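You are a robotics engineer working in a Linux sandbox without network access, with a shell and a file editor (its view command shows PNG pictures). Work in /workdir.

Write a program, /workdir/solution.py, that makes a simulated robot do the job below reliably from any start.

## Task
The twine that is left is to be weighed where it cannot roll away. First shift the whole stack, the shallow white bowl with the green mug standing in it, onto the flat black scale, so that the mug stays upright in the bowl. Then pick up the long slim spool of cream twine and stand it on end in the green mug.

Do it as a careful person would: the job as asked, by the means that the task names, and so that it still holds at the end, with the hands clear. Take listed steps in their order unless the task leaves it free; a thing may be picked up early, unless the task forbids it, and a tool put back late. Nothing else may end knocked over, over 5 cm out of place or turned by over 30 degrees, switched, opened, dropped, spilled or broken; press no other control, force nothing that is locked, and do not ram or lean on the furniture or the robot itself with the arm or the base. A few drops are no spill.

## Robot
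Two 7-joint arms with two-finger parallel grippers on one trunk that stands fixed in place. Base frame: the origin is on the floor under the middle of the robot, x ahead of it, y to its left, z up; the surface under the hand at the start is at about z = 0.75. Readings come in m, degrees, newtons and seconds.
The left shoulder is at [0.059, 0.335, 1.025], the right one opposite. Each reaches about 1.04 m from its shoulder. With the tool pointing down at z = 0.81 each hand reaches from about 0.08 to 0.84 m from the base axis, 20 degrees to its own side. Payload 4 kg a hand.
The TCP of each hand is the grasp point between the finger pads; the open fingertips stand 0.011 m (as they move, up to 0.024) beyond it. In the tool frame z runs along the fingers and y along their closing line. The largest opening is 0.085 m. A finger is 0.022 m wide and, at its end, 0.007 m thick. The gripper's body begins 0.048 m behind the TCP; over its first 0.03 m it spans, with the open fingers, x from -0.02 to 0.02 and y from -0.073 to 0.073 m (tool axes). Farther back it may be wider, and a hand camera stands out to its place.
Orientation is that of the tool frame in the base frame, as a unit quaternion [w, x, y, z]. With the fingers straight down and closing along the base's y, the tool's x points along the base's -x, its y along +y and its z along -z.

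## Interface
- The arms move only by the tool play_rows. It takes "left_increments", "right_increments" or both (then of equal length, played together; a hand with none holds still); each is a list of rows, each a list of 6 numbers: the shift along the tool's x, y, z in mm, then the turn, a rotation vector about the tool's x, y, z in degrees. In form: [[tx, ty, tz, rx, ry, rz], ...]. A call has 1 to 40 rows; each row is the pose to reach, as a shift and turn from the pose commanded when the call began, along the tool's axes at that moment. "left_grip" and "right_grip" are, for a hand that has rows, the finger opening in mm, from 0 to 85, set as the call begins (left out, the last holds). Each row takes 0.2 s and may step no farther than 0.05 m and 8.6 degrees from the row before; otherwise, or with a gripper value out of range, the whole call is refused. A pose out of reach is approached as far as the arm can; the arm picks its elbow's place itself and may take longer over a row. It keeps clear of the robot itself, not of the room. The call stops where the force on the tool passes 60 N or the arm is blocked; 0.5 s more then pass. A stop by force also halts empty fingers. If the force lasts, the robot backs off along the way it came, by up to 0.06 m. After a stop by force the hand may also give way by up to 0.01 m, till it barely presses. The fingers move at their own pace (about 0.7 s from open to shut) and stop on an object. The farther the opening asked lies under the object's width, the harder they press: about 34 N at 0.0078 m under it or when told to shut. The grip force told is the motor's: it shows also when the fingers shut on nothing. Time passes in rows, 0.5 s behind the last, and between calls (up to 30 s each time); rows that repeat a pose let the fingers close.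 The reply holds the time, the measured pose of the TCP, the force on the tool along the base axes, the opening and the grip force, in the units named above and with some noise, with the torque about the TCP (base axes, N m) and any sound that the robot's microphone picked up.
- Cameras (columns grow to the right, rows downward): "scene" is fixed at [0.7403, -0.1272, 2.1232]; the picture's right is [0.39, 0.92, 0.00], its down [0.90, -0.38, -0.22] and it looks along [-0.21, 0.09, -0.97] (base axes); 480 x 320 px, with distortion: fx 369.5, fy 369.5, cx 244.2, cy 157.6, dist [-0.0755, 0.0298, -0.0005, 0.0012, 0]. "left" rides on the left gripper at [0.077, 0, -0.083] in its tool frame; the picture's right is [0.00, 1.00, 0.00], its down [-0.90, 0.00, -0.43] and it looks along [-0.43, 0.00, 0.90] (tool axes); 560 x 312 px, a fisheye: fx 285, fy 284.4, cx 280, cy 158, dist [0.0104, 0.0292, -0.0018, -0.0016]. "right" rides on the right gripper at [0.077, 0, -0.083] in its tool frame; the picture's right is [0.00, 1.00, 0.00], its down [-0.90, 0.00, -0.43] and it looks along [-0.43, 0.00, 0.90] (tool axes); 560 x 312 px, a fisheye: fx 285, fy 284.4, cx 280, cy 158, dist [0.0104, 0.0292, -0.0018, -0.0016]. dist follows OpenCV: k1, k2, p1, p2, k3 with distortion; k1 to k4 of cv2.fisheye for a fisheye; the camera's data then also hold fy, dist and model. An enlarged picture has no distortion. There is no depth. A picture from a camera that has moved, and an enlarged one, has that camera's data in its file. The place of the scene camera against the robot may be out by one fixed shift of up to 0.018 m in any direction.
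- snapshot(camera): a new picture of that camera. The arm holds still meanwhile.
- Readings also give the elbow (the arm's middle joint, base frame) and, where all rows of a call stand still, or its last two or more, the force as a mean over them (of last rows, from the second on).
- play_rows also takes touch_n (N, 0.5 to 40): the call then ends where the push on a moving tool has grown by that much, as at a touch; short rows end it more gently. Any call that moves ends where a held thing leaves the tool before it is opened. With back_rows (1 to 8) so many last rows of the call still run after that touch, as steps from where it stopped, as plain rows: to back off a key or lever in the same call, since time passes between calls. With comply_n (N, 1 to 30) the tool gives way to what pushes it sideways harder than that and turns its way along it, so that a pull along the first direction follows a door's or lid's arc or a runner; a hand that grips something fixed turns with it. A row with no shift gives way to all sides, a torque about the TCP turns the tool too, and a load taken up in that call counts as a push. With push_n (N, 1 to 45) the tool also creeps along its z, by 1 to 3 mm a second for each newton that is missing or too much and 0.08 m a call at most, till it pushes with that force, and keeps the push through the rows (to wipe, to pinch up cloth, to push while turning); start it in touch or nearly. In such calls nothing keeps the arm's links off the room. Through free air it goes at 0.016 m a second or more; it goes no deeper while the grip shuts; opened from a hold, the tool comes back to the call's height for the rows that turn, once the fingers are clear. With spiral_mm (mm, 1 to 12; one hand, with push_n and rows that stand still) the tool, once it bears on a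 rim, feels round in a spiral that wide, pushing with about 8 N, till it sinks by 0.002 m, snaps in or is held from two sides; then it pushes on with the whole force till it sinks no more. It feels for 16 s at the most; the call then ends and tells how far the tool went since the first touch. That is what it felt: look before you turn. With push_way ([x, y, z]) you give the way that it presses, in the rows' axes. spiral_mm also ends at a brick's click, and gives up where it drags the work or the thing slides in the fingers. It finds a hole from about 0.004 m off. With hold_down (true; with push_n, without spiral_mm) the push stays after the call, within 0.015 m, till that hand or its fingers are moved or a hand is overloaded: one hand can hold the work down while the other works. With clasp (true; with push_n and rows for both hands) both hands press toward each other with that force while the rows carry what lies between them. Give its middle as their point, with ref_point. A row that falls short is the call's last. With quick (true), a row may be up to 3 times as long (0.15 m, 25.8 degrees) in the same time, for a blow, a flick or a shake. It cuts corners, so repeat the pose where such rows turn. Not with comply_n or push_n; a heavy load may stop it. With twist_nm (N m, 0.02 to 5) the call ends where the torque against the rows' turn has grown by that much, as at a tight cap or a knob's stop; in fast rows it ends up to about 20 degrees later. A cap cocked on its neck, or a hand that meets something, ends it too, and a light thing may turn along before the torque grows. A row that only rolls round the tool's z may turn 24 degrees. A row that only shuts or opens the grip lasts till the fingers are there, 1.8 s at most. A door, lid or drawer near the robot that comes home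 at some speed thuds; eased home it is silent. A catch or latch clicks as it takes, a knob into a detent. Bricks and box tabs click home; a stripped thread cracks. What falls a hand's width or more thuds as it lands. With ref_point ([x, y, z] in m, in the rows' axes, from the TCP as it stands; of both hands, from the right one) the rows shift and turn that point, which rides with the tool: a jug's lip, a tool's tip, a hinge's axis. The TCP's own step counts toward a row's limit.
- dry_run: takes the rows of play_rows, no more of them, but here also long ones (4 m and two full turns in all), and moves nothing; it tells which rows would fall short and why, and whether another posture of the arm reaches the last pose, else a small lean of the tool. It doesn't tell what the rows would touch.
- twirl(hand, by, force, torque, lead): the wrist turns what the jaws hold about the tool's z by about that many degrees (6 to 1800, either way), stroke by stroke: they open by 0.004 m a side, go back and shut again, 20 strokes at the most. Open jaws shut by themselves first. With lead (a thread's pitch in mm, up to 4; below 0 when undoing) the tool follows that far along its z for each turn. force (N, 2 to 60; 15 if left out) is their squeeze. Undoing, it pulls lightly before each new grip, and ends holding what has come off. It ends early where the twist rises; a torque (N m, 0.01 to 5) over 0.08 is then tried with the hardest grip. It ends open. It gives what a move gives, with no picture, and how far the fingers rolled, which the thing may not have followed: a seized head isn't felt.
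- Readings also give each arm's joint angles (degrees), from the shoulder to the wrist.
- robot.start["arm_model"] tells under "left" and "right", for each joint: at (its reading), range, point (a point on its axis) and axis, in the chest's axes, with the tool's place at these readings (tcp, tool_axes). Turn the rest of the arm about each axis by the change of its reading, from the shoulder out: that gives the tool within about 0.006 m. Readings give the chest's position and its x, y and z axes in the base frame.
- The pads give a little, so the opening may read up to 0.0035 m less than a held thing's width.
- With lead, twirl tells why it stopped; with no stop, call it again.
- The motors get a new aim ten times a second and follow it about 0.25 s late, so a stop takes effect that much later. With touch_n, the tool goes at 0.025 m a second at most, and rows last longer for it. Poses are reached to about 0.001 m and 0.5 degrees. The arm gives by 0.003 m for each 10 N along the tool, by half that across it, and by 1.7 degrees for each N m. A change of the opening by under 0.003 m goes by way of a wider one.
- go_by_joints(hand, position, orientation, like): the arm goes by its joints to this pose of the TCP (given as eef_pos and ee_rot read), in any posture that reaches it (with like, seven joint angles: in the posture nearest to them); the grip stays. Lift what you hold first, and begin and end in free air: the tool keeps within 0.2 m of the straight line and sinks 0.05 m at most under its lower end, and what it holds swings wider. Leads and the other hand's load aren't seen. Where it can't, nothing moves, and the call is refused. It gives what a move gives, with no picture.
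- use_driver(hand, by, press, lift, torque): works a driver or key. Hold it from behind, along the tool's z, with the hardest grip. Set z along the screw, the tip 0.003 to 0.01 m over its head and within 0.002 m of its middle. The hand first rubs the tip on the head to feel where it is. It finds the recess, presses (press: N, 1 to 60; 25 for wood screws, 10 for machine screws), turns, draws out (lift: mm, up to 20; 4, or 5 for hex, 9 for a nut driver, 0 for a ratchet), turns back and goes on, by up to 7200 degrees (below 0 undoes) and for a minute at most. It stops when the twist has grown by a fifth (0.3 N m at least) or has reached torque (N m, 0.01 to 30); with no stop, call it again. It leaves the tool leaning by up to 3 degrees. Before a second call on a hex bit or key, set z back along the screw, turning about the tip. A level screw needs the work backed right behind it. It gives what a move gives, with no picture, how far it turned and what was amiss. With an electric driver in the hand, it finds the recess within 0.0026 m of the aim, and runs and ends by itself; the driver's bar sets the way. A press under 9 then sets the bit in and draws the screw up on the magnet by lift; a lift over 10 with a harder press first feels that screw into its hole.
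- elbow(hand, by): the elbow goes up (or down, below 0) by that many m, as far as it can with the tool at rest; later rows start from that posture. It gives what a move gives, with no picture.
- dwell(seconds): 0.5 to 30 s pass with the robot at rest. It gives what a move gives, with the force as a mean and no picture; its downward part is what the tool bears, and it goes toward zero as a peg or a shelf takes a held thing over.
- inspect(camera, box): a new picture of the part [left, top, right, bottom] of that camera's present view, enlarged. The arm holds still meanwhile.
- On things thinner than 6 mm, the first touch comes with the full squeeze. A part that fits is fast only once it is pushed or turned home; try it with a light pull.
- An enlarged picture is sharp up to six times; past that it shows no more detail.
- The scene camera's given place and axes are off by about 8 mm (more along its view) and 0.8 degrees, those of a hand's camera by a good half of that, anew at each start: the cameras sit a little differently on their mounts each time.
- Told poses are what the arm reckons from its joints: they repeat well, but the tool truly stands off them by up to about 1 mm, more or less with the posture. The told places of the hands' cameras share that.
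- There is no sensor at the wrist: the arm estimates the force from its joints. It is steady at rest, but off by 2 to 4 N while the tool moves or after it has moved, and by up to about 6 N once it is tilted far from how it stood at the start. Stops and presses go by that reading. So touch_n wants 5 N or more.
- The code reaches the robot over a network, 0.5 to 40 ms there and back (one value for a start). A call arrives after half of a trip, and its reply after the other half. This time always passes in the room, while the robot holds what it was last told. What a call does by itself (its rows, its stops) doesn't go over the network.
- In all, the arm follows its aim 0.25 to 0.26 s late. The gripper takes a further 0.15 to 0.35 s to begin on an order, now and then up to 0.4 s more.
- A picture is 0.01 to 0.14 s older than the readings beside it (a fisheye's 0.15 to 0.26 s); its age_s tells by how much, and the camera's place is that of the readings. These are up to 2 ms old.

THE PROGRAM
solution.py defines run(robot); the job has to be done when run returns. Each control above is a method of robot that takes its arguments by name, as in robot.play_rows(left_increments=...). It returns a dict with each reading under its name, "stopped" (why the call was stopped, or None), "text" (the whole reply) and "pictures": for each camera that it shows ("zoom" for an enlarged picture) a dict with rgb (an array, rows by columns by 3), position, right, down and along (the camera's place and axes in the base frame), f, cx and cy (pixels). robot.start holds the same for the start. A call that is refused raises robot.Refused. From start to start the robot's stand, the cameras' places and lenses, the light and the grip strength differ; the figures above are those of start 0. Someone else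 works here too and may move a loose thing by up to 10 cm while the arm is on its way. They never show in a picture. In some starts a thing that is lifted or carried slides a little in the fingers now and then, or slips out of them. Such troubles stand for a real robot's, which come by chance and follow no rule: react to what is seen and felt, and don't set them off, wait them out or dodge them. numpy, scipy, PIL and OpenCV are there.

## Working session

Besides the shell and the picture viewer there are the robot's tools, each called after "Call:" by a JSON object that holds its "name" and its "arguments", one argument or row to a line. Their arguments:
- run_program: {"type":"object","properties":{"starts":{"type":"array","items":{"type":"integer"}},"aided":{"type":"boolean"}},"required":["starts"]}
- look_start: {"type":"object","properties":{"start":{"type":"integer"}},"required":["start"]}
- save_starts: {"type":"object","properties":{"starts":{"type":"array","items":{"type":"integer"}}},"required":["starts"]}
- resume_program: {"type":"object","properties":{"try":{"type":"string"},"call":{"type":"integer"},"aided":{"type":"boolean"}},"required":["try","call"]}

Start 0 reads:
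time_s: 0.0
left_eef_pos: [0.4149, 0.1988, 1.1313]
left_ee_rot: [0.0, 0.0, 1.0, 0.0]
left_force: [0.0, 0.0, 0.0]
left_wrist_torque: [0.0, 0.0, 0.0]
left_width: 0.0853
left_finger_force: 0.1
left_joint angles: [-8.5, 11.5, -36.3, 80.3, 6.8, 90.4, 152.8]
left_elbow: [0.1379, 0.3479, 1.438]
right_eef_pos: [0.4232, -0.1812, 1.0706]
right_ee_rot: [0.001, 0.0, 1.0, 0.0]
right_force: [0.0, 0.0, 0.0]
right_wrist_torque: [0.0, 0.0, 0.0]
right_width: 0.0853
right_finger_force: 0.1
right_joint angles: [-16.5, 18.0, -52.6, 87.8, 14.5, 81.2, 143.0]
right_elbow: [0.178, -0.3729, 1.4271]
chest position: [0.0001, 0.0, 1.0249]
chest axes: [[1.0, -0.0002, 0.0], [0.0002, 1.0, 0.0], [0.0, 0.0, 1.0]]
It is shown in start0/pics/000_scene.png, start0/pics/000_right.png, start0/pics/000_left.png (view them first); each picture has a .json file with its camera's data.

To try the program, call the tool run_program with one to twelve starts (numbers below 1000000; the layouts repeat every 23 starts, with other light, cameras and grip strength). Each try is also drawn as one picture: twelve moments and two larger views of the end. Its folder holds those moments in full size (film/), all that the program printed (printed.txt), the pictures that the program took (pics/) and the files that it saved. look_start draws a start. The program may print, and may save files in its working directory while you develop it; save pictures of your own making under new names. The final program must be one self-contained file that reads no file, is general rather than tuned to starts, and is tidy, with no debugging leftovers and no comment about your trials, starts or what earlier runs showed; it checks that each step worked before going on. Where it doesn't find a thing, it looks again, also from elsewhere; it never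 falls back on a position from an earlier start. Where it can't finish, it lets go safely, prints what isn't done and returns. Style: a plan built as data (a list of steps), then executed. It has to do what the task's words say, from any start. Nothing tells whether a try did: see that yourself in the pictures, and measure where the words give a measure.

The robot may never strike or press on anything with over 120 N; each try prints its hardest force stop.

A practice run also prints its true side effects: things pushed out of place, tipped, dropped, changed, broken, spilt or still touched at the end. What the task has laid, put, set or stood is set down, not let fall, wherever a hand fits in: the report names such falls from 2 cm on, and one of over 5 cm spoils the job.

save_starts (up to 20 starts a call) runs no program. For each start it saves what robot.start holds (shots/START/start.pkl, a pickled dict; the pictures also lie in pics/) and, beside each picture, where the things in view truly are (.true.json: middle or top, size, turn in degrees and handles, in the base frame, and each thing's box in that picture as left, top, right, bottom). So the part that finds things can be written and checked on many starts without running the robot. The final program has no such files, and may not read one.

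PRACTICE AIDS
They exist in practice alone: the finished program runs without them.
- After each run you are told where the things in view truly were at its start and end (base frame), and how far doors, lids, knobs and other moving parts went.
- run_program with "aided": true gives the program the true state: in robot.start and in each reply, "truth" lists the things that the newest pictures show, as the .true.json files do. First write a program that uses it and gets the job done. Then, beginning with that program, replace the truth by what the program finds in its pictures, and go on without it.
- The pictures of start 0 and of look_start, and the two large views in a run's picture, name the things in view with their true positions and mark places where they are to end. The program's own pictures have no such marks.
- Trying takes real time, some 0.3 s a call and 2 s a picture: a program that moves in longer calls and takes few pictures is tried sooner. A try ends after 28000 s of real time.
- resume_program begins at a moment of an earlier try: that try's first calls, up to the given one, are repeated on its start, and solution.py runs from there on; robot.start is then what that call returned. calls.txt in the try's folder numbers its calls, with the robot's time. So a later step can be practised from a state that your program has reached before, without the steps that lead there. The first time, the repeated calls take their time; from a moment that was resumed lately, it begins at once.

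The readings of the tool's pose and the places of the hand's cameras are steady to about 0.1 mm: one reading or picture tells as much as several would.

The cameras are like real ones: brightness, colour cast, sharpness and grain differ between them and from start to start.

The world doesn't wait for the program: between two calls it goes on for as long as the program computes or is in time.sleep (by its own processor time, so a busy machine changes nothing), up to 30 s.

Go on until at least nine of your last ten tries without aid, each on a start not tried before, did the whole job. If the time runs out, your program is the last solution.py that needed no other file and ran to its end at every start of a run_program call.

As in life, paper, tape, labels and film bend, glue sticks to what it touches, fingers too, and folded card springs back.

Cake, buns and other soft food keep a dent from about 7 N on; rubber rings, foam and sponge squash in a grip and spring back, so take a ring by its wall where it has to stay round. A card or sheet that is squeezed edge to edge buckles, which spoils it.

```bash
cd /workdir; ls -laR . | head -50; cat start0/pics/*.json; nproc; python3 -c "import cv2, scipy, numpy; print(cv2.__version__, scipy.__version__, numpy.__version__)"; pip list 2>/dev/null
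```

```text
.:
total 16
drwxr-xr-x  4 agent agent 4096 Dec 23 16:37 .
drwxr-xr-x 22 root  root  4096 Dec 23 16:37 ..
drwxr-xr-x  2 agent agent 4096 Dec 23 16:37 pics
drwxr-xr-x  3 agent agent 4096 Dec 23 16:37 start0

./pics:
total 8
drwxr-xr-x 2 agent agent 4096 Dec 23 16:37 .
drwxr-xr-x 4 agent agent 4096 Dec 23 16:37 ..

./start0:
total 12
drwxr-xr-x 3 agent agent 4096 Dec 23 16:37 .
drwxr-xr-x 4 agent agent 4096 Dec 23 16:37 ..
drwxr-xr-x 2 agent agent 4096 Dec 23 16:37 pics

./start0/pics:
total 804
drwxr-xr-x 2 agent agent   4096 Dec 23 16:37 .
drwxr-xr-x 3 agent agent   4096 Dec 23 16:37 ..
-rw-r--r-- 1 agent agent    272 Jan  1  1970 000_left.json
-rw-r--r-- 1 agent agent 269661 Jan  1  1970 000_left.png
-rw-r--r-- 1 agent agent    272 Jan  1  1970 000_right.json
-rw-r--r-- 1 agent agent 286228 Jan  1  1970 000_right.png
-rw-r--r-- 1 agent agent    277 Jan  1  1970 000_scene.json
-rw-r--r-- 1 agent agent 243967 Jan  1  1970 000_scene.png
{"position": [0.3378, 0.1983, 1.2138], "right": [-0.0002, 1.0, 0.0001], "down": [0.9022, 0.0002, 0.4315], "along": [0.4315, 0.0002, -0.9022], "f": 285.0, "cx": 280.0, "cy": 158.0, "fy": 284.4, "dist": [0.0104, 0.0292, -0.0018, -0.0016], "model": "fisheye", "age_s": 0.226}{"position": [0.3468, -0.1822, 1.1537], "right": [0.0002, 1.0, -0.001], "down": [0.9015, 0.0003, 0.4328], "along": [0.4328, -0.001, -0.9015], "f": 285.0, "cx": 280.0, "cy": 158.0, "fy": 284.4, "dist": [0.0104, 0.0292, -0.0018, -0.0016], "model": "fisheye", "age_s": 0.187}{"position": [0.7403, -0.1272, 2.1232], "right": [0.3877, 0.9218, 0.0], "down": [0.8984, -0.3778, -0.2241], "along": [-0.2065, 0.0869, -0.9746], "f": 369.5, "cx": 244.2, "cy": 157.6, "fy": 369.5, "dist": [-0.0755, 0.0298, -0.0005, 0.0012, 0], "model": "radial", "age_s": 0.038}2
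4.12.0 1.16.1 2.3.5
```

View /workdir/start0/pics/000_scene.png

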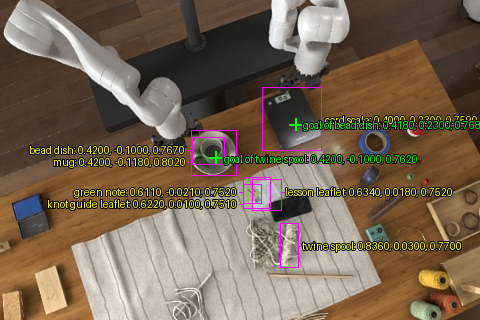

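View /workdir/start0/pics/000_right.png

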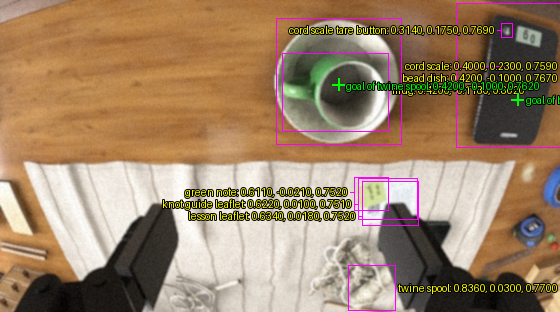

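View /workdir/start0/pics/000_left.png

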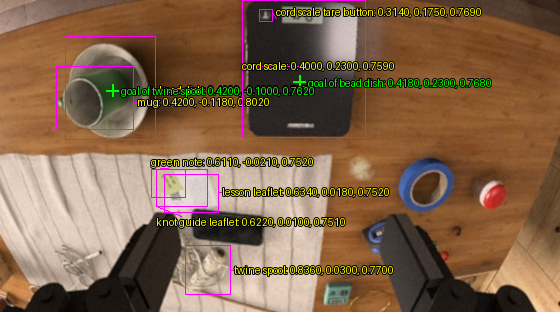

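Call:
{"name": "save_starts", "arguments": {
  "starts": [0,1,2,3,4,5,6,7,8,9,10,11]
}}

```text
shots/0: start.pkl, pics/000_scene.true.json, pics/000_right.true.json, pics/000_left.true.json
shots/1: start.pkl, pics/000_scene.true.json, pics/000_right.true.json, pics/000_left.true.json
shots/2: start.pkl, pics/000_scene.true.json, pics/000_right.true.json, pics/000_left.true.json
shots/3: start.pkl, pics/000_scene.true.json, pics/000_right.true.json, pics/000_left.true.json
shots/4: start.pkl, pics/000_scene.true.json, pics/000_right.true.json, pics/000_left.true.json
shots/5: start.pkl, pics/000_scene.true.json, pics/000_right.true.json, pics/000_left.true.json
shots/6: start.pkl, pics/000_scene.true.json, pics/000_right.true.json, pics/000_left.true.json
shots/7: start.pkl, pics/000_scene.true.json, pics/000_right.true.json, pics/000_left.true.json
shots/8: start.pkl, pics/000_scene.true.json, pics/000_right.true.json, pics/000_left.true.json
shots/9: start.pkl, pics/000_scene.true.json, pics/000_right.true.json, pics/000_left.true.json
shots/10: start.pkl, pics/000_scene.true.json, pics/000_right.true.json, pics/000_left.true.json
shots/11: start.pkl, pics/000_scene.true.json, pics/000_right.true.json, pics/000_left.true.json
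```

Call:
{"name": "save_starts", "arguments": {
  "starts": [12,13,14,15,16,17,18,19,20,21,22]
}}

```text
shots/12: start.pkl, pics/000_scene.true.json, pics/000_right.true.json, pics/000_left.true.json
shots/13: start.pkl, pics/000_scene.true.json, pics/000_right.true.json, pics/000_left.true.json
shots/14: start.pkl, pics/000_scene.true.json, pics/000_right.true.json, pics/000_left.true.json
shots/15: start.pkl, pics/000_scene.true.json, pics/000_right.true.json, pics/000_left.true.json
shots/16: start.pkl, pics/000_scene.true.json, pics/000_right.true.json, pics/000_left.true.json
shots/17: start.pkl, pics/000_scene.true.json, pics/000_right.true.json, pics/000_left.true.json
shots/18: start.pkl, pics/000_scene.true.json, pics/000_right.true.json, pics/000_left.true.json
shots/19: start.pkl, pics/000_scene.true.json, pics/000_right.true.json, pics/000_left.true.json
shots/20: start.pkl, pics/000_scene.true.json, pics/000_right.true.json, pics/000_left.true.json
shots/21: start.pkl, pics/000_scene.true.json, pics/000_right.true.json, pics/000_left.true.json
shots/22: start.pkl, pics/000_scene.true.json, pics/000_right.true.json, pics/000_left.true.json
```

```bash
cd /workdir; ls shots/0 shots/0/pics; cat shots/0/pics/000_scene.true.json; python3 -c "
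import pickle
d=pickle.load(open('shots/0/start.pkl','rb'))
for k,v in d.items():
    if k=='pictures':
        for c,p in v.items(): print(c,{a:(b.shape if a=='rgb' else b) for a,b in p.items()})
    else: print(k,':',v)
"
```

```text
shots/0:
pics
start.pkl

shots/0/pics:
000_left.json
000_left.png
000_left.true.json
000_right.json
000_right.png
000_right.true.json
000_scene.json
000_scene.png
000_scene.true.json
{"time_s": 0.0, "things": [{"name": "bead dish", "centre": [0.42, -0.1, 0.767], "size": [0.168, 0.164, 0.033], "yaw": -90.0, "tilt": 0, "foot_top_z": [0.75, 0.783], "box": [191, 130, 236, 175]}, {"name": "cord scale pan", "top": [0.418, 0.23, 0.768], "size": [0.146, 0.14], "yaw": -90.0}, {"name": "twine spool", "centre": [0.836, 0.03, 0.77], "size": [0.038, 0.038, 0.151], "yaw": 56.0, "tilt": 90, "foot_top_z": [0.751, 0.79], "box": [280, 223, 298, 267]}, {"name": "mug", "top": [0.42, -0.1, 0.762], "size": [0.051, 0.051], "yaw": -90.0}, {"name": "mug", "centre": [0.42, -0.118, 0.802], "size": [0.116, 0.078, 0.095], "yaw": -90.0, "tilt": 0, "foot_top_z": [0.755, 0.85], "handles": [[0.42, -0.172, 0.81]], "box": [192, 137, 224, 164]}, {"name": "cord scale", "centre": [0.4, 0.23, 0.759], "size": [0.17, 0.22, 0.018], "yaw": -90.0, "tilt": 0, "foot_top_z": [0.75, 0.768], "box": [262, 87, 321, 150]}, {"name": "cord scale tare button", "centre": [0.314, 0.175, 0.769], "handles": [[0.314, 0.175, 0.771]], "moves": "slides", "axis": [0.0, 0.0, -1.0], "now": -0.0, "shut_open": [0.0, 0.002]}, {"name": "green note", "centre": [0.611, -0.021, 0.752], "corners": [[0.644, -0.036, 0.752], [0.626, 0.011, 0.752], [0.579, -0.007, 0.752], [0.597, -0.054, 0.752]], "top_z": 0.752, "own_corners": [[0.626, 0.011, 0.752], [0.579, -0.007, 0.752], [0.597, -0.054, 0.752], [0.644, -0.036, 0.752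]], "lies_open": 1.0, "box": [243, 184, 261, 203]}, {"name": "knot guide leaflet", "centre": [0.622, 0.01, 0.751], "corners": [[0.664, -0.038, 0.751], [0.654, 0.066, 0.751], [0.58, 0.059, 0.752], [0.591, -0.045, 0.751]], "top_z": 0.752, "own_corners": [[0.654, 0.066, 0.751], [0.58, 0.059, 0.752], [0.591, -0.045, 0.751], [0.664, -0.038, 0.751]], "lies_open": 1.0, "box": [243, 177, 270, 208]}, {"name": "lesson leaflet", "centre": [0.634, 0.018, 0.752], "corners": [[0.679, -0.028, 0.752], [0.662, 0.075, 0.752], [0.589, 0.064, 0.752], [0.606, -0.04, 0.752]], "top_z": 0.752, "own_corners": [[0.662, 0.075, 0.752], [0.589, 0.064, 0.752], [0.606, -0.04, 0.752], [0.679, -0.028, 0.752]], "lies_open": 1.0, "box": [252, 179, 281, 210]}]}stopped : None
text : time_s: 0.0
left_eef_pos: [0.4149, 0.1988, 1.1313]
left_ee_rot: [0.0, 0.0, 1.0, 0.0]
left_force: [0.0, 0.0, 0.0]
left_wrist_torque: [0.0, 0.0, 0.0]
left_width: 0.0853
left_finger_force: 0.1
left_joint angles: [-8.5, 11.5, -36.3, 80.3, 6.8, 90.4, 152.8]
left_elbow: [0.1379, 0.3479, 1.438]
right_eef_pos: [0.4232, -0.1812, 1.0706]
right_ee_rot: [0.001, 0.0, 1.0, 0.0]
right_force: [0.0, 0.0, 0.0]
right_wrist_torque: [0.0, 0.0, 0.0]
right_width: 0.0853
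right_finger_force: 0.1
right_joint angles: [-16.5, 18.0, -52.6, 87.8, 14.5, 81.2, 143.0]
right_elbow: [0.178, -0.3729, 1.4271]
chest position: [0.0001, 0.0, 1.0249]
chest axes: [[1.0, -0.0002, 0.0], [0.0002, 1.0, 0.0], [0.0, 0.0, 1.0]]
time_s : 0.0
left_eef_pos : [0.4149, 0.1988, 1.1313]
left_ee_rot : [0.0, 0.0, 1.0, 0.0]
left_force : [0.0, 0.0, 0.0]
left_wrist_torque : [0.0, 0.0, 0.0]
left_width : 0.0853
left_finger_force : 0.1
left_joint angles : [-8.5, 11.5, -36.3, 80.3, 6.8, 90.4, 152.8]
left_elbow : [0.1379, 0.3479, 1.438]
right_eef_pos : [0.4232, -0.1812, 1.0706]
right_ee_rot : [0.001, 0.0, 1.0, 0.0]
right_force : [0.0, 0.0, 0.0]
right_wrist_torque : [0.0, 0.0, 0.0]
right_width : 0.0853
right_finger_force : 0.1
right_joint angles : [-16.5, 18.0, -52.6, 87.8, 14.5, 81.2, 143.0]
right_elbow : [0.178, -0.3729, 1.4271]
chest position : [0.0001, 0.0, 1.0249]
chest axes : [[1.0, -0.0002, 0.0], [0.0002, 1.0, 0.0], [0.0, 0.0, 1.0]]
scene {'position': array([ 0.7403, -0.1272,  2.1232]), 'right': array([0.3877, 0.9218, 0.    ]), 'down': array([ 0.8984, -0.3778, -0.2241]), 'along': array([-0.2065,  0.0869, -0.9746]), 'f': 369.5, 'cx': 244.2, 'cy': 157.6, 'fy': 369.5, 'dist': array([-0.0755,  0.0298, -0.0005,  0.0012,  0.    ]), 'model': 'radial', 'age_s': 0.038, 'rgb': (320, 480, 3)}
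right {'position': array([ 0.3468, -0.1822,  1.1537]), 'right': array([ 2.e-04,  1.e+00, -1.e-03]), 'down': array([9.015e-01, 3.000e-04, 4.328e-01]), 'along': array([ 0.4328, -0.001 , -0.9015]), 'f': 285.0, 'cx': 280.0, 'cy': 158.0, 'fy': 284.4, 'dist': array([ 0.0104,  0.0292, -0.0018, -0.0016]), 'model': 'fisheye', 'age_s': 0.187, 'rgb': (312, 560, 3)}
left {'position': array([0.3378, 0.1983, 1.2138]), 'right': array([-2.e-04,  1.e+00,  1.e-04]), 'down': array([9.022e-01, 2.000e-04, 4.315e-01]), 'along': array([ 4.315e-01,  2.000e-04, -9.022e-01]), 'f': 285.0, 'cx': 280.0, 'cy': 158.0, 'fy': 284.4, 'dist': array([ 0.0104,  0.0292, -0.0018, -0.0016]), 'model': 'fisheye', 'age_s': 0.226, 'rgb': (312, 560, 3)}
arm_model : {'left': {'at': [-8.52, 11.51, -36.34, 80.27, 6.82, 90.41, 152.78], 'range': [[-175.0, 175.0], [-126.0, 126.0], [-175.0, 175.0], [2.0, 145.0], [-175.0, 175.0], [-117.0, 117.0], [-175.0, 175.0]], 'point': [[0.06, 0.33, -0.1284], [0.0592, 0.3353, 0.0], [0.0998, 0.3478, 0.2062], [0.1384, 0.3484, 0.4131], [0.3208, 0.2475, 0.4153], [0.4149, 0.1989, 0.4161], [0.4149, 0.1988, 0.2486]], 'axis': [[0.0, 0.0, -1.0], [-0.1482, 0.989, 0.0], [0.1973, 0.0296, 0.9799], [0.4549, 0.8827, -0.1182], [0.8893, -0.4573, 0.0072], [0.4573, 0.8893, 0.0005], [0.0003, 0.0004, -1.0]], 'slides': [False, False, False, False, False, False, False], 'tcp': [0.415, 0.1988, 0.1066], 'tool_axes': [[-1.0, -0.0002, -0.0003], [-0.0002, 1.0, 0.0004], [0.0003, 0.0004, -1.0]]}, 'right': {'at': [-16.45, 18.01, -52.56, 87.83, 14.5, 81.19, 143.02], 'range': [[-175.0, 175.0], [-126.0, 126.0], [-175.0, 175.0], [2.0, 145.0], [-175.0, 175.0], [-117.0, 117.0], [-175.0, 175.0]], 'point': [[0.06, -0.33, -0.1284], [0.0585, -0.3352, 0.0], [0.1191, -0.3597, 0.2001], [0.1779, -0.373, 0.4017], [0.3391, -0.2442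, 0.3716], [0.4227, -0.1811, 0.3555], [0.423, -0.1811, 0.1881]], 'axis': [[0.0, 0.0, 1.0], [0.2832, 0.9591, 0.0], [-0.2966, 0.0876, -0.951], [-0.5519, 0.7969, 0.2455], [-0.79, -0.594, 0.1518], [-0.6012, 0.7991, -0.0021], [-0.0023, 0.0008, 1.0]], 'slides': [False, False, False, False, False, False, False], 'tcp': [0.4233, -0.1812, 0.046], 'tool_axes': [[-1.0, 0.0005, -0.0023], [0.0005, 1.0, -0.0008], [0.0023, -0.0008, -1.0]]}}
```

```bash
cd /workdir; mkdir -p dev; cat > dev/tab.py <<'E'
import json,pickle,glob
for s in range(23):
    d=pickle.load(open(f'shots/{s}/start.pkl','rb'))
    T={}
    for c in ['scene','left','right']:
        for t in json.load(open(f'shots/{s}/pics/000_{c}.true.json'))['things']:
            T[(t['name'],'top' in t)]=t
    print('==',s,d['left_eef_pos'],d['right_eef_pos'],d['pictures']['scene']['position'],d['chest position'])
    for k,t in T.items():
        if 'corners' in t: continue
        if 'tare' in k[0]: continue
        print('   ',k[0],{a:b for a,b in t.items() if a not in('name','box')})
E
python3 dev/tab.py
```

```text
== 0 [0.4149, 0.1988, 1.1313] [0.4232, -0.1812, 1.0706] [ 0.7403 -0.1272  2.1232] [0.0001, 0.0, 1.0249]
    bead dish {'centre': [0.42, -0.1, 0.767], 'size': [0.168, 0.164, 0.033], 'yaw': -90.0, 'tilt': 0, 'foot_top_z': [0.75, 0.783]}
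    cord scale pan {'top': [0.418, 0.23, 0.768], 'size': [0.146, 0.14], 'yaw': -90.0}
    twine spool {'centre': [0.836, 0.03, 0.77], 'size': [0.038, 0.038, 0.151], 'yaw': 56.0, 'tilt': 90, 'foot_top_z': [0.751, 0.79]}
    mug {'top': [0.42, -0.1, 0.762], 'size': [0.051, 0.051], 'yaw': -90.0}
    mug {'centre': [0.42, -0.118, 0.802], 'size': [0.116, 0.078, 0.095], 'yaw': -90.0, 'tilt': 0, 'foot_top_z': [0.755, 0.85], 'handles': [[0.42, -0.172, 0.81]]}
    cord scale {'centre': [0.4, 0.23, 0.759], 'size': [0.17, 0.22, 0.018], 'yaw': -90.0, 'tilt': 0, 'foot_top_z': [0.75, 0.768]}
== 1 [0.4542, 0.0729, 1.0296] [0.4694, -0.2738, 1.0629] [ 0.8186 -0.1929  1.7438] [-0.0002, 0.0001, 1.0246]
    bead dish {'centre': [0.42, -0.2, 0.767], 'size': [0.168, 0.164, 0.033], 'yaw': -90.0, 'tilt': 0, 'foot_top_z': [0.75, 0.783]}
    cord scale pan {'top': [0.418, 0.13, 0.768], 'size': [0.146, 0.14], 'yaw': -90.0}
    twine spool {'centre': [0.836, -0.07, 0.77], 'size': [0.038, 0.038, 0.151], 'yaw': 56.0, 'tilt': 90, 'foot_top_z': [0.751, 0.79]}
    mug {'top': [0.42, -0.2, 0.762], 'size': [0.051, 0.051], 'yaw': -90.0}
    cord scale {'centre': [0.4, 0.13, 0.759], 'size': [0.17, 0.22, 0.018], 'yaw': -90.0, 'tilt': 0, 'foot_top_z': [0.75, 0.768]}
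    mug {'centre': [0.42, -0.218, 0.802], 'size': [0.116, 0.078, 0.095], 'yaw': -90.0, 'tilt': 0, 'foot_top_z': [0.755, 0.85], 'handles': [[0.42, -0.272, 0.81]]}
    mobile phone {'centre': [0.715, -0.009, 0.756], 'size': [0.152, 0.076, 0.01], 'yaw': -96.0, 'tilt': 0, 'foot_top_z': [0.751, 0.761]}
    tape measure {'centre': [0.72, 0.31, 0.783], 'size': [0.072, 0.032, 0.067], 'yaw': -60.0, 'tilt': 1, 'foot_top_z': [0.75, 0.817]}
    masking tape {'centre': [0.61, 0.39, 0.762], 'size': [0.112, 0.112, 0.025], 'yaw': -90.0, 'tilt': 0, 'foot_top_z': [0.75, 0.775]}
== 2 [0.4346, 0.1508, 1.0537] [0.4707, -0.2738, 1.0857] [ 0.6829 -0.0181  1.7921] [-0.0001, -0.0001, 1.0246]
    bead dish {'centre': [0.42, -0.15, 0.767], 'size': [0.168, 0.164, 0.033], 'yaw': -90.0, 'tilt': 0, 'foot_top_z': [0.75, 0.783]}
    cord scale pan {'top': [0.418, 0.18, 0.768], 'size': [0.146, 0.14], 'yaw': -90.0}
    twine spool {'centre': [0.836, -0.02, 0.77], 'size': [0.038, 0.038, 0.151], 'yaw': 56.0, 'tilt': 90, 'foot_top_z': [0.751, 0.79]}
    mug {'top': [0.42, -0.15, 0.762], 'size': [0.051, 0.051], 'yaw': -90.0}
    cord scale {'centre': [0.4, 0.18, 0.759], 'size': [0.17, 0.22, 0.018], 'yaw': -90.0, 'tilt': 0, 'foot_top_z': [0.75, 0.768]}
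    mug {'centre': [0.42, -0.168, 0.802], 'size': [0.116, 0.078, 0.095], 'yaw': -90.0, 'tilt': 0, 'foot_top_z': [0.755, 0.85], 'handles': [[0.42, -0.222, 0.81]]}
    mobile phone {'centre': [0.715, 0.041, 0.756], 'size': [0.152, 0.076, 0.01], 'yaw': -96.0, 'tilt': 0, 'foot_top_z': [0.751, 0.761]}
    masking tape {'centre': [0.61, 0.44, 0.762], 'size': [0.112, 0.112, 0.025], 'yaw': -90.0, 'tilt': 0, 'foot_top_z': [0.75, 0.775]}
    tape measure {'centre': [0.72, 0.36, 0.783], 'size': [0.072, 0.032, 0.067], 'yaw': -60.0, 'tilt': 1, 'foot_top_z': [0.75, 0.817]}
== 3 [0.4084, 0.2107, 1.1186] [0.4154, -0.198, 1.096] [ 0.6603 -0.0267  1.7899] [0.0, 0.0, 1.0248]
    bead dish {'centre': [0.42, -0.1, 0.767], 'size': [0.168, 0.164, 0.033], 'yaw': -90.0, 'tilt': 0, 'foot_top_z': [0.75, 0.783]}
    cord scale pan {'top': [0.418, 0.23, 0.768], 'size': [0.146, 0.14], 'yaw': -90.0}
    twine spool {'centre': [0.836, 0.03, 0.77], 'size': [0.038, 0.038, 0.151], 'yaw': 56.0, 'tilt': 90, 'foot_top_z': [0.751, 0.79]}
    mug {'top': [0.42, -0.1, 0.762], 'size': [0.051, 0.051], 'yaw': -90.0}
    mug {'centre': [0.42, -0.118, 0.802], 'size': [0.116, 0.078, 0.095], 'yaw': -90.0, 'tilt': 0, 'foot_top_z': [0.755, 0.85], 'handles': [[0.42, -0.172, 0.81]]}
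    cord scale {'centre': [0.4, 0.23, 0.759], 'size': [0.17, 0.22, 0.018], 'yaw': -90.0, 'tilt': 0, 'foot_top_z': [0.75, 0.768]}
== 4 [0.4525, 0.0829, 1.0913] [0.4822, -0.2507, 1.0794] [0.233  0.0732 1.7398] [0.0002, 0.0001, 1.0247]
    bead dish {'centre': [0.42, -0.2, 0.767], 'size': [0.168, 0.164, 0.033], 'yaw': -90.0, 'tilt': 0, 'foot_top_z': [0.75, 0.783]}
    cord scale pan {'top': [0.418, 0.13, 0.768], 'size': [0.146, 0.14], 'yaw': -90.0}
    twine spool {'centre': [0.836, -0.07, 0.77], 'size': [0.038, 0.038, 0.151], 'yaw': 56.0, 'tilt': 90, 'foot_top_z': [0.751, 0.79]}
    mug {'top': [0.42, -0.2, 0.762], 'size': [0.051, 0.051], 'yaw': -90.0}
    mug {'centre': [0.42, -0.218, 0.802], 'size': [0.116, 0.078, 0.095], 'yaw': -90.0, 'tilt': 0, 'foot_top_z': [0.755, 0.85], 'handles': [[0.42, -0.272, 0.81]]}
    cord scale {'centre': [0.4, 0.13, 0.759], 'size': [0.17, 0.22, 0.018], 'yaw': -90.0, 'tilt': 0, 'foot_top_z': [0.75, 0.768]}
    mobile phone {'centre': [0.715, -0.009, 0.756], 'size': [0.152, 0.076, 0.01], 'yaw': -96.0, 'tilt': 0, 'foot_top_z': [0.751, 0.761]}
== 5 [0.4426, 0.1249, 1.1241] [0.4857, -0.2439, 1.0378] [0.8616 0.1179 1.725 ] [-0.0002, -0.0001, 1.025]
    bead dish {'centre': [0.42, -0.15, 0.767], 'size': [0.168, 0.164, 0.033], 'yaw': -90.0, 'tilt': 0, 'foot_top_z': [0.75, 0.783]}
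    cord scale pan {'top': [0.418, 0.18, 0.768], 'size': [0.146, 0.14], 'yaw': -90.0}
    twine spool {'centre': [0.836, -0.02, 0.77], 'size': [0.038, 0.038, 0.151], 'yaw': 56.0, 'tilt': 90, 'foot_top_z': [0.751, 0.79]}
    mug {'top': [0.42, -0.15, 0.762], 'size': [0.051, 0.051], 'yaw': -90.0}
    mug {'centre': [0.42, -0.168, 0.802], 'size': [0.116, 0.078, 0.095], 'yaw': -90.0, 'tilt': 0, 'foot_top_z': [0.755, 0.85], 'handles': [[0.42, -0.222, 0.81]]}
    cord scale {'centre': [0.4, 0.18, 0.759], 'size': [0.17, 0.22, 0.018], 'yaw': -90.0, 'tilt': 0, 'foot_top_z': [0.75, 0.768]}
    fringed wall hanging {'centre': [0.8, -0.098, 0.76], 'size': [0.14, 0.189, 0.021], 'yaw': -90.0, 'tilt': 0, 'foot_top_z': [0.749, 0.77]}
    tassel {'centre': [0.793, -0.073, 0.764], 'size': [0.032, 0.027, 0.009], 'yaw': -90.0, 'tilt': 0, 'foot_top_z': [0.76, 0.769]}
== 6 [0.4097, 0.2087, 1.1299] [0.4356, -0.1487, 1.0893] [0.6059 0.0322 1.802 ] [-0.0, -0.0001, 1.0247]
    bead dish {'centre': [0.42, -0.1, 0.767], 'size': [0.168, 0.164, 0.033], 'yaw': -90.0, 'tilt': 0, 'foot_top_z': [0.75, 0.783]}
    cord scale pan {'top': [0.418, 0.23, 0.768], 'size': [0.146, 0.14], 'yaw': -90.0}
    twine spool {'centre': [0.836, 0.03, 0.77], 'size': [0.038, 0.038, 0.151], 'yaw': 56.0, 'tilt': 90, 'foot_top_z': [0.751, 0.79]}
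    mug {'top': [0.42, -0.1, 0.762], 'size': [0.051, 0.051], 'yaw': -90.0}
    mug {'centre': [0.42, -0.118, 0.802], 'size': [0.116, 0.078, 0.095], 'yaw': -90.0, 'tilt': 0, 'foot_top_z': [0.755, 0.85], 'handles': [[0.42, -0.172, 0.81]]}
    cord scale {'centre': [0.4, 0.23, 0.759], 'size': [0.17, 0.22, 0.018], 'yaw': -90.0, 'tilt': 0, 'foot_top_z': [0.75, 0.768]}
== 7 [0.4505, 0.0935, 1.0805] [0.4537, -0.298, 1.0648] [ 0.5654 -0.2299  1.7887] [-0.0001, -0.0, 1.0248]
    bead dish {'centre': [0.42, -0.2, 0.767], 'size': [0.168, 0.164, 0.033], 'yaw': -90.0, 'tilt': 0, 'foot_top_z': [0.75, 0.783]}
    cord scale pan {'top': [0.418, 0.13, 0.768], 'size': [0.146, 0.14], 'yaw': -90.0}
    twine spool {'centre': [0.836, -0.07, 0.77], 'size': [0.038, 0.038, 0.151], 'yaw': 56.0, 'tilt': 90, 'foot_top_z': [0.751, 0.79]}
    mug {'top': [0.42, -0.2, 0.762], 'size': [0.051, 0.051], 'yaw': -90.0}
    mug {'centre': [0.42, -0.218, 0.802], 'size': [0.116, 0.078, 0.095], 'yaw': -90.0, 'tilt': 0, 'foot_top_z': [0.755, 0.85], 'handles': [[0.42, -0.272, 0.81]]}
    cord scale {'centre': [0.4, 0.13, 0.759], 'size': [0.17, 0.22, 0.018], 'yaw': -90.0, 'tilt': 0, 'foot_top_z': [0.75, 0.768]}
    mobile phone {'centre': [0.715, -0.009, 0.756], 'size': [0.152, 0.076, 0.01], 'yaw': -96.0, 'tilt': 0, 'foot_top_z': [0.751, 0.761]}
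== 8 [0.4422, 0.1263, 1.1354] [0.4709, -0.2715, 1.0645] [ 0.6382 -0.2093  1.7742] [-0.0001, -0.0001, 1.0248]
    bead dish {'centre': [0.42, -0.15, 0.767], 'size': [0.168, 0.164, 0.033], 'yaw': -90.0, 'tilt': 0, 'foot_top_z': [0.75, 0.783]}
    cord scale pan {'top': [0.418, 0.18, 0.768], 'size': [0.146, 0.14], 'yaw': -90.0}
    twine spool {'centre': [0.836, -0.02, 0.77], 'size': [0.038, 0.038, 0.151], 'yaw': 56.0, 'tilt': 90, 'foot_top_z': [0.751, 0.79]}
    mug {'top': [0.42, -0.15, 0.762], 'size': [0.051, 0.051], 'yaw': -90.0}
    mug {'centre': [0.42, -0.168, 0.802], 'size': [0.116, 0.078, 0.095], 'yaw': -90.0, 'tilt': 0, 'foot_top_z': [0.755, 0.85], 'handles': [[0.42, -0.222, 0.81]]}
    cord scale {'centre': [0.4, 0.18, 0.759], 'size': [0.17, 0.22, 0.018], 'yaw': -90.0, 'tilt': 0, 'foot_top_z': [0.75, 0.768]}
== 9 [0.5115, 0.186, 1.0343] [0.4379, -0.1406, 1.045] [0.4213 0.104  2.1483] [0.0001, 0.0, 1.0248]
    bead dish {'centre': [0.42, -0.1, 0.767], 'size': [0.168, 0.164, 0.033], 'yaw': -90.0, 'tilt': 0, 'foot_top_z': [0.75, 0.783]}
    cord scale pan {'top': [0.418, 0.23, 0.768], 'size': [0.146, 0.14], 'yaw': -90.0}
    twine spool {'centre': [0.836, 0.03, 0.77], 'size': [0.038, 0.038, 0.151], 'yaw': 56.0, 'tilt': 90, 'foot_top_z': [0.751, 0.79]}
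    mug {'top': [0.42, -0.1, 0.762], 'size': [0.051, 0.051], 'yaw': -90.0}
    mug {'centre': [0.42, -0.118, 0.802], 'size': [0.116, 0.078, 0.095], 'yaw': -90.0, 'tilt': 0, 'foot_top_z': [0.755, 0.85], 'handles': [[0.42, -0.172, 0.81]]}
    cord scale {'centre': [0.4, 0.23, 0.759], 'size': [0.17, 0.22, 0.018], 'yaw': -90.0, 'tilt': 0, 'foot_top_z': [0.75, 0.768]}
    mobile phone {'centre': [0.715, 0.091, 0.756], 'size': [0.152, 0.076, 0.01], 'yaw': -96.0, 'tilt': 0, 'foot_top_z': [0.751, 0.761]}
    tape measure {'centre': [0.72, 0.41, 0.783], 'size': [0.072, 0.032, 0.067], 'yaw': -60.0, 'tilt': 1, 'foot_top_z': [0.75, 0.817]}
    masking tape {'centre': [0.61, 0.49, 0.762], 'size': [0.112, 0.112, 0.025], 'yaw': -90.0, 'tilt': 0, 'foot_top_z': [0.75, 0.775]}
    tassel {'centre': [0.793, -0.023, 0.764], 'size': [0.032, 0.027, 0.009], 'yaw': -90.0, 'tilt': 0, 'foot_top_z': [0.76, 0.769]}
== 10 [0.4483, 0.0993, 1.0639] [0.4073, -0.2128, 1.0857] [ 0.735  -0.1616  1.7736] [0.0002, 0.0, 1.0249]
    bead dish {'centre': [0.42, -0.2, 0.767], 'size': [0.168, 0.164, 0.033], 'yaw': -90.0, 'tilt': 0, 'foot_top_z': [0.75, 0.783]}
    cord scale pan {'top': [0.418, 0.13, 0.768], 'size': [0.146, 0.14], 'yaw': -90.0}
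    twine spool {'centre': [0.836, -0.07, 0.77], 'size': [0.038, 0.038, 0.151], 'yaw': 56.0, 'tilt': 90, 'foot_top_z': [0.751, 0.79]}
    mug {'top': [0.42, -0.2, 0.762], 'size': [0.051, 0.051], 'yaw': -90.0}
    mug {'centre': [0.42, -0.218, 0.802], 'size': [0.116, 0.078, 0.095], 'yaw': -90.0, 'tilt': 0, 'foot_top_z': [0.755, 0.85], 'handles': [[0.42, -0.272, 0.81]]}
    cord scale {'centre': [0.4, 0.13, 0.759], 'size': [0.17, 0.22, 0.018], 'yaw': -90.0, 'tilt': 0, 'foot_top_z': [0.75, 0.768]}
    mobile phone {'centre': [0.715, -0.009, 0.756], 'size': [0.152, 0.076, 0.01], 'yaw': -96.0, 'tilt': 0, 'foot_top_z': [0.751, 0.761]}
    tape measure {'centre': [0.72, 0.31, 0.783], 'size': [0.072, 0.032, 0.067], 'yaw': -60.0, 'tilt': 1, 'foot_top_z': [0.75, 0.817]}
    masking tape {'centre': [0.61, 0.39, 0.762], 'size': [0.112, 0.112, 0.025], 'yaw': -90.0, 'tilt': 0, 'foot_top_z': [0.75, 0.775]}
== 11 [0.4465, 0.1092, 1.0377] [0.4201, -0.1852, 1.1337] [2.1070e-01 4.0000e-04 1.7294e+00] [-0.0, -0.0, 1.0248]
    bead dish {'centre': [0.42, -0.15, 0.767], 'size': [0.168, 0.164, 0.033], 'yaw': -90.0, 'tilt': 0, 'foot_top_z': [0.75, 0.783]}
    cord scale pan {'top': [0.418, 0.18, 0.768], 'size': [0.146, 0.14], 'yaw': -90.0}
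    twine spool {'centre': [0.836, -0.02, 0.77], 'size': [0.038, 0.038, 0.151], 'yaw': 56.0, 'tilt': 90, 'foot_top_z': [0.751, 0.79]}
    mug {'top': [0.42, -0.15, 0.762], 'size': [0.051, 0.051], 'yaw': -90.0}
    cord scale {'centre': [0.4, 0.18, 0.759], 'size': [0.17, 0.22, 0.018], 'yaw': -90.0, 'tilt': 0, 'foot_top_z': [0.75, 0.768]}
    mug {'centre': [0.42, -0.168, 0.802], 'size': [0.116, 0.078, 0.095], 'yaw': -90.0, 'tilt': 0, 'foot_top_z': [0.755, 0.85], 'handles': [[0.42, -0.222, 0.81]]}
    mobile phone {'centre': [0.715, 0.041, 0.756], 'size': [0.152, 0.076, 0.01], 'yaw': -96.0, 'tilt': 0, 'foot_top_z': [0.751, 0.761]}
== 12 [0.4848, 0.2455, 1.0615] [0.5002, -0.212, 1.0563] [ 0.6275 -0.0909  1.7841] [0.0, -0.0, 1.025]
    bead dish {'centre': [0.42, -0.1, 0.767], 'size': [0.168, 0.164, 0.033], 'yaw': -90.0, 'tilt': 0, 'foot_top_z': [0.75, 0.783]}
    cord scale pan {'top': [0.418, 0.23, 0.768], 'size': [0.146, 0.14], 'yaw': -90.0}
    twine spool {'centre': [0.836, 0.03, 0.77], 'size': [0.038, 0.038, 0.151], 'yaw': 56.0, 'tilt': 90, 'foot_top_z': [0.751, 0.79]}
    mug {'top': [0.42, -0.1, 0.762], 'size': [0.051, 0.051], 'yaw': -90.0}
    mug {'centre': [0.42, -0.118, 0.802], 'size': [0.116, 0.078, 0.095], 'yaw': -90.0, 'tilt': 0, 'foot_top_z': [0.755, 0.85], 'handles': [[0.42, -0.172, 0.81]]}
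    cord scale {'centre': [0.4, 0.23, 0.759], 'size': [0.17, 0.22, 0.018], 'yaw': -90.0, 'tilt': 0, 'foot_top_z': [0.75, 0.768]}
    tape measure {'centre': [0.72, 0.41, 0.783], 'size': [0.072, 0.032, 0.067], 'yaw': -60.0, 'tilt': 1, 'foot_top_z': [0.75, 0.817]}
    masking tape {'centre': [0.61, 0.49, 0.762], 'size': [0.112, 0.112, 0.025], 'yaw': -90.0, 'tilt': 0, 'foot_top_z': [0.75, 0.775]}
    mobile phone {'centre': [0.715, 0.091, 0.756], 'size': [0.152, 0.076, 0.01], 'yaw': -96.0, 'tilt': 0, 'foot_top_z': [0.751, 0.761]}
== 13 [0.4491, 0.099, 1.0837] [0.4565, -0.2951, 1.0494] [ 0.2164 -0.0192  1.7435] [0.0001, -0.0001, 1.025]
    bead dish {'centre': [0.42, -0.2, 0.767], 'size': [0.168, 0.164, 0.033], 'yaw': -90.0, 'tilt': 0, 'foot_top_z': [0.75, 0.783]}
    cord scale pan {'top': [0.418, 0.13, 0.768], 'size': [0.146, 0.14], 'yaw': -90.0}
    twine spool {'centre': [0.836, -0.07, 0.77], 'size': [0.038, 0.038, 0.151], 'yaw': 56.0, 'tilt': 90, 'foot_top_z': [0.751, 0.79]}
    mug {'top': [0.42, -0.2, 0.762], 'size': [0.051, 0.051], 'yaw': -90.0}
    mug {'centre': [0.42, -0.218, 0.802], 'size': [0.116, 0.078, 0.095], 'yaw': -90.0, 'tilt': 0, 'foot_top_z': [0.755, 0.85], 'handles': [[0.42, -0.272, 0.81]]}
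    cord scale {'centre': [0.4, 0.13, 0.759], 'size': [0.17, 0.22, 0.018], 'yaw': -90.0, 'tilt': 0, 'foot_top_z': [0.75, 0.768]}
    mobile phone {'centre': [0.715, -0.009, 0.756], 'size': [0.152, 0.076, 0.01], 'yaw': -96.0, 'tilt': 0, 'foot_top_z': [0.751, 0.761]}
== 14 [0.4999, 0.2139, 1.0302] [0.4017, -0.2249, 1.1197] [ 0.6176 -0.1221  1.7821] [-0.0001, -0.0002, 1.025]
    bead dish {'centre': [0.42, -0.15, 0.767], 'size': [0.168, 0.164, 0.033], 'yaw': -90.0, 'tilt': 0, 'foot_top_z': [0.75, 0.783]}
    cord scale pan {'top': [0.418, 0.18, 0.768], 'size': [0.146, 0.14], 'yaw': -90.0}
    twine spool {'centre': [0.836, -0.02, 0.77], 'size': [0.038, 0.038, 0.151], 'yaw': 56.0, 'tilt': 90, 'foot_top_z': [0.751, 0.79]}
    mug {'top': [0.42, -0.15, 0.762], 'size': [0.051, 0.051], 'yaw': -90.0}
    cord scale {'centre': [0.4, 0.18, 0.759], 'size': [0.17, 0.22, 0.018], 'yaw': -90.0, 'tilt': 0, 'foot_top_z': [0.75, 0.768]}
    mug {'centre': [0.42, -0.168, 0.802], 'size': [0.116, 0.078, 0.095], 'yaw': -90.0, 'tilt': 0, 'foot_top_z': [0.755, 0.85], 'handles': [[0.42, -0.222, 0.81]]}
    tape measure {'centre': [0.72, 0.36, 0.783], 'size': [0.072, 0.032, 0.067], 'yaw': -60.0, 'tilt': 1, 'foot_top_z': [0.75, 0.817]}
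    masking tape {'centre': [0.61, 0.44, 0.762], 'size': [0.112, 0.112, 0.025], 'yaw': -90.0, 'tilt': 0, 'foot_top_z': [0.75, 0.775]}
    mobile phone {'centre': [0.715, 0.041, 0.756], 'size': [0.152, 0.076, 0.01], 'yaw': -96.0, 'tilt': 0, 'foot_top_z': [0.751, 0.761]}
== 15 [0.4428, 0.1261, 1.0623] [0.4498, -0.305, 1.0618] [ 0.4072 -0.0143  1.799 ] [0.0, 0.0001, 1.0249]
    bead dish {'centre': [0.42, -0.2, 0.767], 'size': [0.168, 0.164, 0.033], 'yaw': -90.0, 'tilt': 0, 'foot_top_z': [0.75, 0.783]}
    cord scale pan {'top': [0.418, 0.13, 0.768], 'size': [0.146, 0.14], 'yaw': -90.0}
    twine spool {'centre': [0.836, -0.07, 0.77], 'size': [0.038, 0.038, 0.151], 'yaw': 56.0, 'tilt': 90, 'foot_top_z': [0.751, 0.79]}
    mug {'top': [0.42, -0.2, 0.762], 'size': [0.051, 0.051], 'yaw': -90.0}
    mug {'centre': [0.42, -0.218, 0.802], 'size': [0.116, 0.078, 0.095], 'yaw': -90.0, 'tilt': 0, 'foot_top_z': [0.755, 0.85], 'handles': [[0.42, -0.272, 0.81]]}
    cord scale {'centre': [0.4, 0.13, 0.759], 'size': [0.17, 0.22, 0.018], 'yaw': -90.0, 'tilt': 0, 'foot_top_z': [0.75, 0.768]}
    mobile phone {'centre': [0.715, -0.009, 0.756], 'size': [0.152, 0.076, 0.01], 'yaw': -96.0, 'tilt': 0, 'foot_top_z': [0.751, 0.761]}
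    masking tape {'centre': [0.61, 0.39, 0.762], 'size': [0.112, 0.112, 0.025], 'yaw': -90.0, 'tilt': 0, 'foot_top_z': [0.75, 0.775]}
    tape measure {'centre': [0.72, 0.31, 0.783], 'size': [0.072, 0.032, 0.067], 'yaw': -60.0, 'tilt': 1, 'foot_top_z': [0.75, 0.817]}
== 16 [0.5152, 0.1744, 1.0308] [0.3995, -0.2275, 1.1054] [ 0.7629 -0.1698  1.7459] [0.0001, -0.0, 1.0246]
    bead dish {'centre': [0.42, -0.15, 0.767], 'size': [0.168, 0.164, 0.033], 'yaw': -90.0, 'tilt': 0, 'foot_top_z': [0.75, 0.783]}
    cord scale pan {'top': [0.418, 0.18, 0.768], 'size': [0.146, 0.14], 'yaw': -90.0}
    twine spool {'centre': [0.836, -0.02, 0.77], 'size': [0.038, 0.038, 0.151], 'yaw': 56.0, 'tilt': 90, 'foot_top_z': [0.751, 0.79]}
    mug {'top': [0.42, -0.15, 0.762], 'size': [0.051, 0.051], 'yaw': -90.0}
    cord scale {'centre': [0.4, 0.18, 0.759], 'size': [0.17, 0.22, 0.018], 'yaw': -90.0, 'tilt': 0, 'foot_top_z': [0.75, 0.768]}
    mug {'centre': [0.42, -0.168, 0.802], 'size': [0.116, 0.078, 0.095], 'yaw': -90.0, 'tilt': 0, 'foot_top_z': [0.755, 0.85], 'handles': [[0.42, -0.222, 0.81]]}
    mobile phone {'centre': [0.715, 0.041, 0.756], 'size': [0.152, 0.076, 0.01], 'yaw': -96.0, 'tilt': 0, 'foot_top_z': [0.751, 0.761]}
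    tape measure {'centre': [0.72, 0.36, 0.783], 'size': [0.072, 0.032, 0.067], 'yaw': -60.0, 'tilt': 1, 'foot_top_z': [0.75, 0.817]}
    masking tape {'centre': [0.61, 0.44, 0.762], 'size': [0.112, 0.112, 0.025], 'yaw': -90.0, 'tilt': 0, 'foot_top_z': [0.75, 0.775]}
== 17 [0.4368, 0.1441, 1.0933] [0.4513, -0.3032, 1.0543] [ 0.8223 -0.1401  1.7569] [0.0001, -0.0001, 1.025]
    bead dish {'centre': [0.42, -0.2, 0.767], 'size': [0.168, 0.164, 0.033], 'yaw': -90.0, 'tilt': 0, 'foot_top_z': [0.75, 0.783]}
    cord scale pan {'top': [0.418, 0.13, 0.768], 'size': [0.146, 0.14], 'yaw': -90.0}
    twine spool {'centre': [0.836, -0.07, 0.77], 'size': [0.038, 0.038, 0.151], 'yaw': 56.0, 'tilt': 90, 'foot_top_z': [0.751, 0.79]}
    mug {'top': [0.42, -0.2, 0.762], 'size': [0.051, 0.051], 'yaw': -90.0}
    mug {'centre': [0.42, -0.218, 0.802], 'size': [0.116, 0.078, 0.095], 'yaw': -90.0, 'tilt': 0, 'foot_top_z': [0.755, 0.85], 'handles': [[0.42, -0.272, 0.81]]}
    cord scale {'centre': [0.4, 0.13, 0.759], 'size': [0.17, 0.22, 0.018], 'yaw': -90.0, 'tilt': 0, 'foot_top_z': [0.75, 0.768]}
    masking tape {'centre': [0.61, 0.39, 0.762], 'size': [0.112, 0.112, 0.025], 'yaw': -90.0, 'tilt': 0, 'foot_top_z': [0.75, 0.775]}
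== 18 [0.4198, 0.1878, 1.1348] [0.4164, -0.1952, 1.1008] [ 0.7826 -0.0091  2.1208] [0.0, 0.0, 1.0248]
    bead dish {'centre': [0.42, -0.15, 0.767], 'size': [0.168, 0.164, 0.033], 'yaw': -90.0, 'tilt': 0, 'foot_top_z': [0.75, 0.783]}
    cord scale pan {'top': [0.418, 0.18, 0.768], 'size': [0.146, 0.14], 'yaw': -90.0}
    twine spool {'centre': [0.836, -0.02, 0.77], 'size': [0.038, 0.038, 0.151], 'yaw': 56.0, 'tilt': 90, 'foot_top_z': [0.751, 0.79]}
    mug {'top': [0.42, -0.15, 0.762], 'size': [0.051, 0.051], 'yaw': -90.0}
    mug {'centre': [0.42, -0.168, 0.802], 'size': [0.116, 0.078, 0.095], 'yaw': -90.0, 'tilt': 0, 'foot_top_z': [0.755, 0.85], 'handles': [[0.42, -0.222, 0.81]]}
    cord scale {'centre': [0.4, 0.18, 0.759], 'size': [0.17, 0.22, 0.018], 'yaw': -90.0, 'tilt': 0, 'foot_top_z': [0.75, 0.768]}
== 19 [0.4978, 0.2173, 1.0313] [0.4617, -0.2867, 1.0906] [ 0.7611 -0.219   1.7532] [-0.0001, -0.0001, 1.0248]
    bead dish {'centre': [0.42, -0.15, 0.767], 'size': [0.168, 0.164, 0.033], 'yaw': -90.0, 'tilt': 0, 'foot_top_z': [0.75, 0.783]}
    cord scale pan {'top': [0.418, 0.18, 0.768], 'size': [0.146, 0.14], 'yaw': -90.0}
    twine spool {'centre': [0.836, -0.02, 0.77], 'size': [0.038, 0.038, 0.151], 'yaw': 56.0, 'tilt': 90, 'foot_top_z': [0.751, 0.79]}
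    mug {'top': [0.42, -0.15, 0.762], 'size': [0.051, 0.051], 'yaw': -90.0}
    cord scale {'centre': [0.4, 0.18, 0.759], 'size': [0.17, 0.22, 0.018], 'yaw': -90.0, 'tilt': 0, 'foot_top_z': [0.75, 0.768]}
    mug {'centre': [0.42, -0.168, 0.802], 'size': [0.116, 0.078, 0.095], 'yaw': -90.0, 'tilt': 0, 'foot_top_z': [0.755, 0.85], 'handles': [[0.42, -0.222, 0.81]]}
    tape measure {'centre': [0.72, 0.36, 0.783], 'size': [0.072, 0.032, 0.067], 'yaw': -60.0, 'tilt': 1, 'foot_top_z': [0.75, 0.817]}
    masking tape {'centre': [0.61, 0.44, 0.762], 'size': [0.112, 0.112, 0.025], 'yaw': -90.0, 'tilt': 0, 'foot_top_z': [0.75, 0.775]}
    mobile phone {'centre': [0.715, 0.041, 0.756], 'size': [0.152, 0.076, 0.01], 'yaw': -96.0, 'tilt': 0, 'foot_top_z': [0.751, 0.761]}
== 20 [0.4444, 0.1187, 1.095] [0.4898, -0.2357, 1.0589] [ 0.7172 -0.0334  1.7757] [-0.0002, 0.0, 1.0248]
    bead dish {'centre': [0.42, -0.15, 0.767], 'size': [0.168, 0.164, 0.033], 'yaw': -90.0, 'tilt': 0, 'foot_top_z': [0.75, 0.783]}
    cord scale pan {'top': [0.418, 0.18, 0.768], 'size': [0.146, 0.14], 'yaw': -90.0}
    twine spool {'centre': [0.836, -0.02, 0.77], 'size': [0.038, 0.038, 0.151], 'yaw': 56.0, 'tilt': 90, 'foot_top_z': [0.751, 0.79]}
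    mug {'top': [0.42, -0.15, 0.762], 'size': [0.051, 0.051], 'yaw': -90.0}
    mug {'centre': [0.42, -0.168, 0.802], 'size': [0.116, 0.078, 0.095], 'yaw': -90.0, 'tilt': 0, 'foot_top_z': [0.755, 0.85], 'handles': [[0.42, -0.222, 0.81]]}
    cord scale {'centre': [0.4, 0.18, 0.759], 'size': [0.17, 0.22, 0.018], 'yaw': -90.0, 'tilt': 0, 'foot_top_z': [0.75, 0.768]}
    mobile phone {'centre': [0.715, 0.041, 0.756], 'size': [0.152, 0.076, 0.01], 'yaw': -96.0, 'tilt': 0, 'foot_top_z': [0.751, 0.761]}
== 21 [0.4957, 0.2224, 1.0438] [0.4032, -0.2215, 1.109] [ 0.5944 -0.1963  1.7687] [0.0, 0.0001, 1.0247]
    bead dish {'centre': [0.42, -0.15, 0.767], 'size': [0.168, 0.164, 0.033], 'yaw': -90.0, 'tilt': 0, 'foot_top_z': [0.75, 0.783]}
    cord scale pan {'top': [0.418, 0.18, 0.768], 'size': [0.146, 0.14], 'yaw': -90.0}
    twine spool {'centre': [0.836, -0.02, 0.77], 'size': [0.038, 0.038, 0.151], 'yaw': 56.0, 'tilt': 90, 'foot_top_z': [0.751, 0.79]}
    mug {'top': [0.42, -0.15, 0.762], 'size': [0.051, 0.051], 'yaw': -90.0}
    cord scale {'centre': [0.4, 0.18, 0.759], 'size': [0.17, 0.22, 0.018], 'yaw': -90.0, 'tilt': 0, 'foot_top_z': [0.75, 0.768]}
    mug {'centre': [0.42, -0.168, 0.802], 'size': [0.116, 0.078, 0.095], 'yaw': -90.0, 'tilt': 0, 'foot_top_z': [0.755, 0.85], 'handles': [[0.42, -0.222, 0.81]]}
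    tape measure {'centre': [0.72, 0.36, 0.783], 'size': [0.072, 0.032, 0.067], 'yaw': -60.0, 'tilt': 1, 'foot_top_z': [0.75, 0.817]}
    masking tape {'centre': [0.61, 0.44, 0.762], 'size': [0.112, 0.112, 0.025], 'yaw': -90.0, 'tilt': 0, 'foot_top_z': [0.75, 0.775]}
    mobile phone {'centre': [0.715, 0.041, 0.756], 'size': [0.152, 0.076, 0.01], 'yaw': -96.0, 'tilt': 0, 'foot_top_z': [0.751, 0.761]}
== 22 [0.4465, 0.1104, 1.0923] [0.4736, -0.2666, 1.04] [ 0.2852 -0.0711  1.7616] [0.0001, 0.0001, 1.0246]
    bead dish {'centre': [0.42, -0.15, 0.767], 'size': [0.168, 0.164, 0.033], 'yaw': -90.0, 'tilt': 0, 'foot_top_z': [0.75, 0.783]}
    cord scale pan {'top': [0.418, 0.18, 0.768], 'size': [0.146, 0.14], 'yaw': -90.0}
    twine spool {'centre': [0.836, -0.02, 0.77], 'size': [0.038, 0.038, 0.151], 'yaw': 56.0, 'tilt': 90, 'foot_top_z': [0.751, 0.79]}
    mug {'top': [0.42, -0.15, 0.762], 'size': [0.051, 0.051], 'yaw': -90.0}
    mug {'centre': [0.42, -0.168, 0.802], 'size': [0.116, 0.078, 0.095], 'yaw': -90.0, 'tilt': 0, 'foot_top_z': [0.755, 0.85], 'handles': [[0.42, -0.222, 0.81]]}
    cord scale {'centre': [0.4, 0.18, 0.759], 'size': [0.17, 0.22, 0.018], 'yaw': -90.0, 'tilt': 0, 'foot_top_z': [0.75, 0.768]}
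    mobile phone {'centre': [0.715, 0.041, 0.756], 'size': [0.152, 0.076, 0.01], 'yaw': -96.0, 'tilt': 0, 'foot_top_z': [0.751, 0.761]}
```

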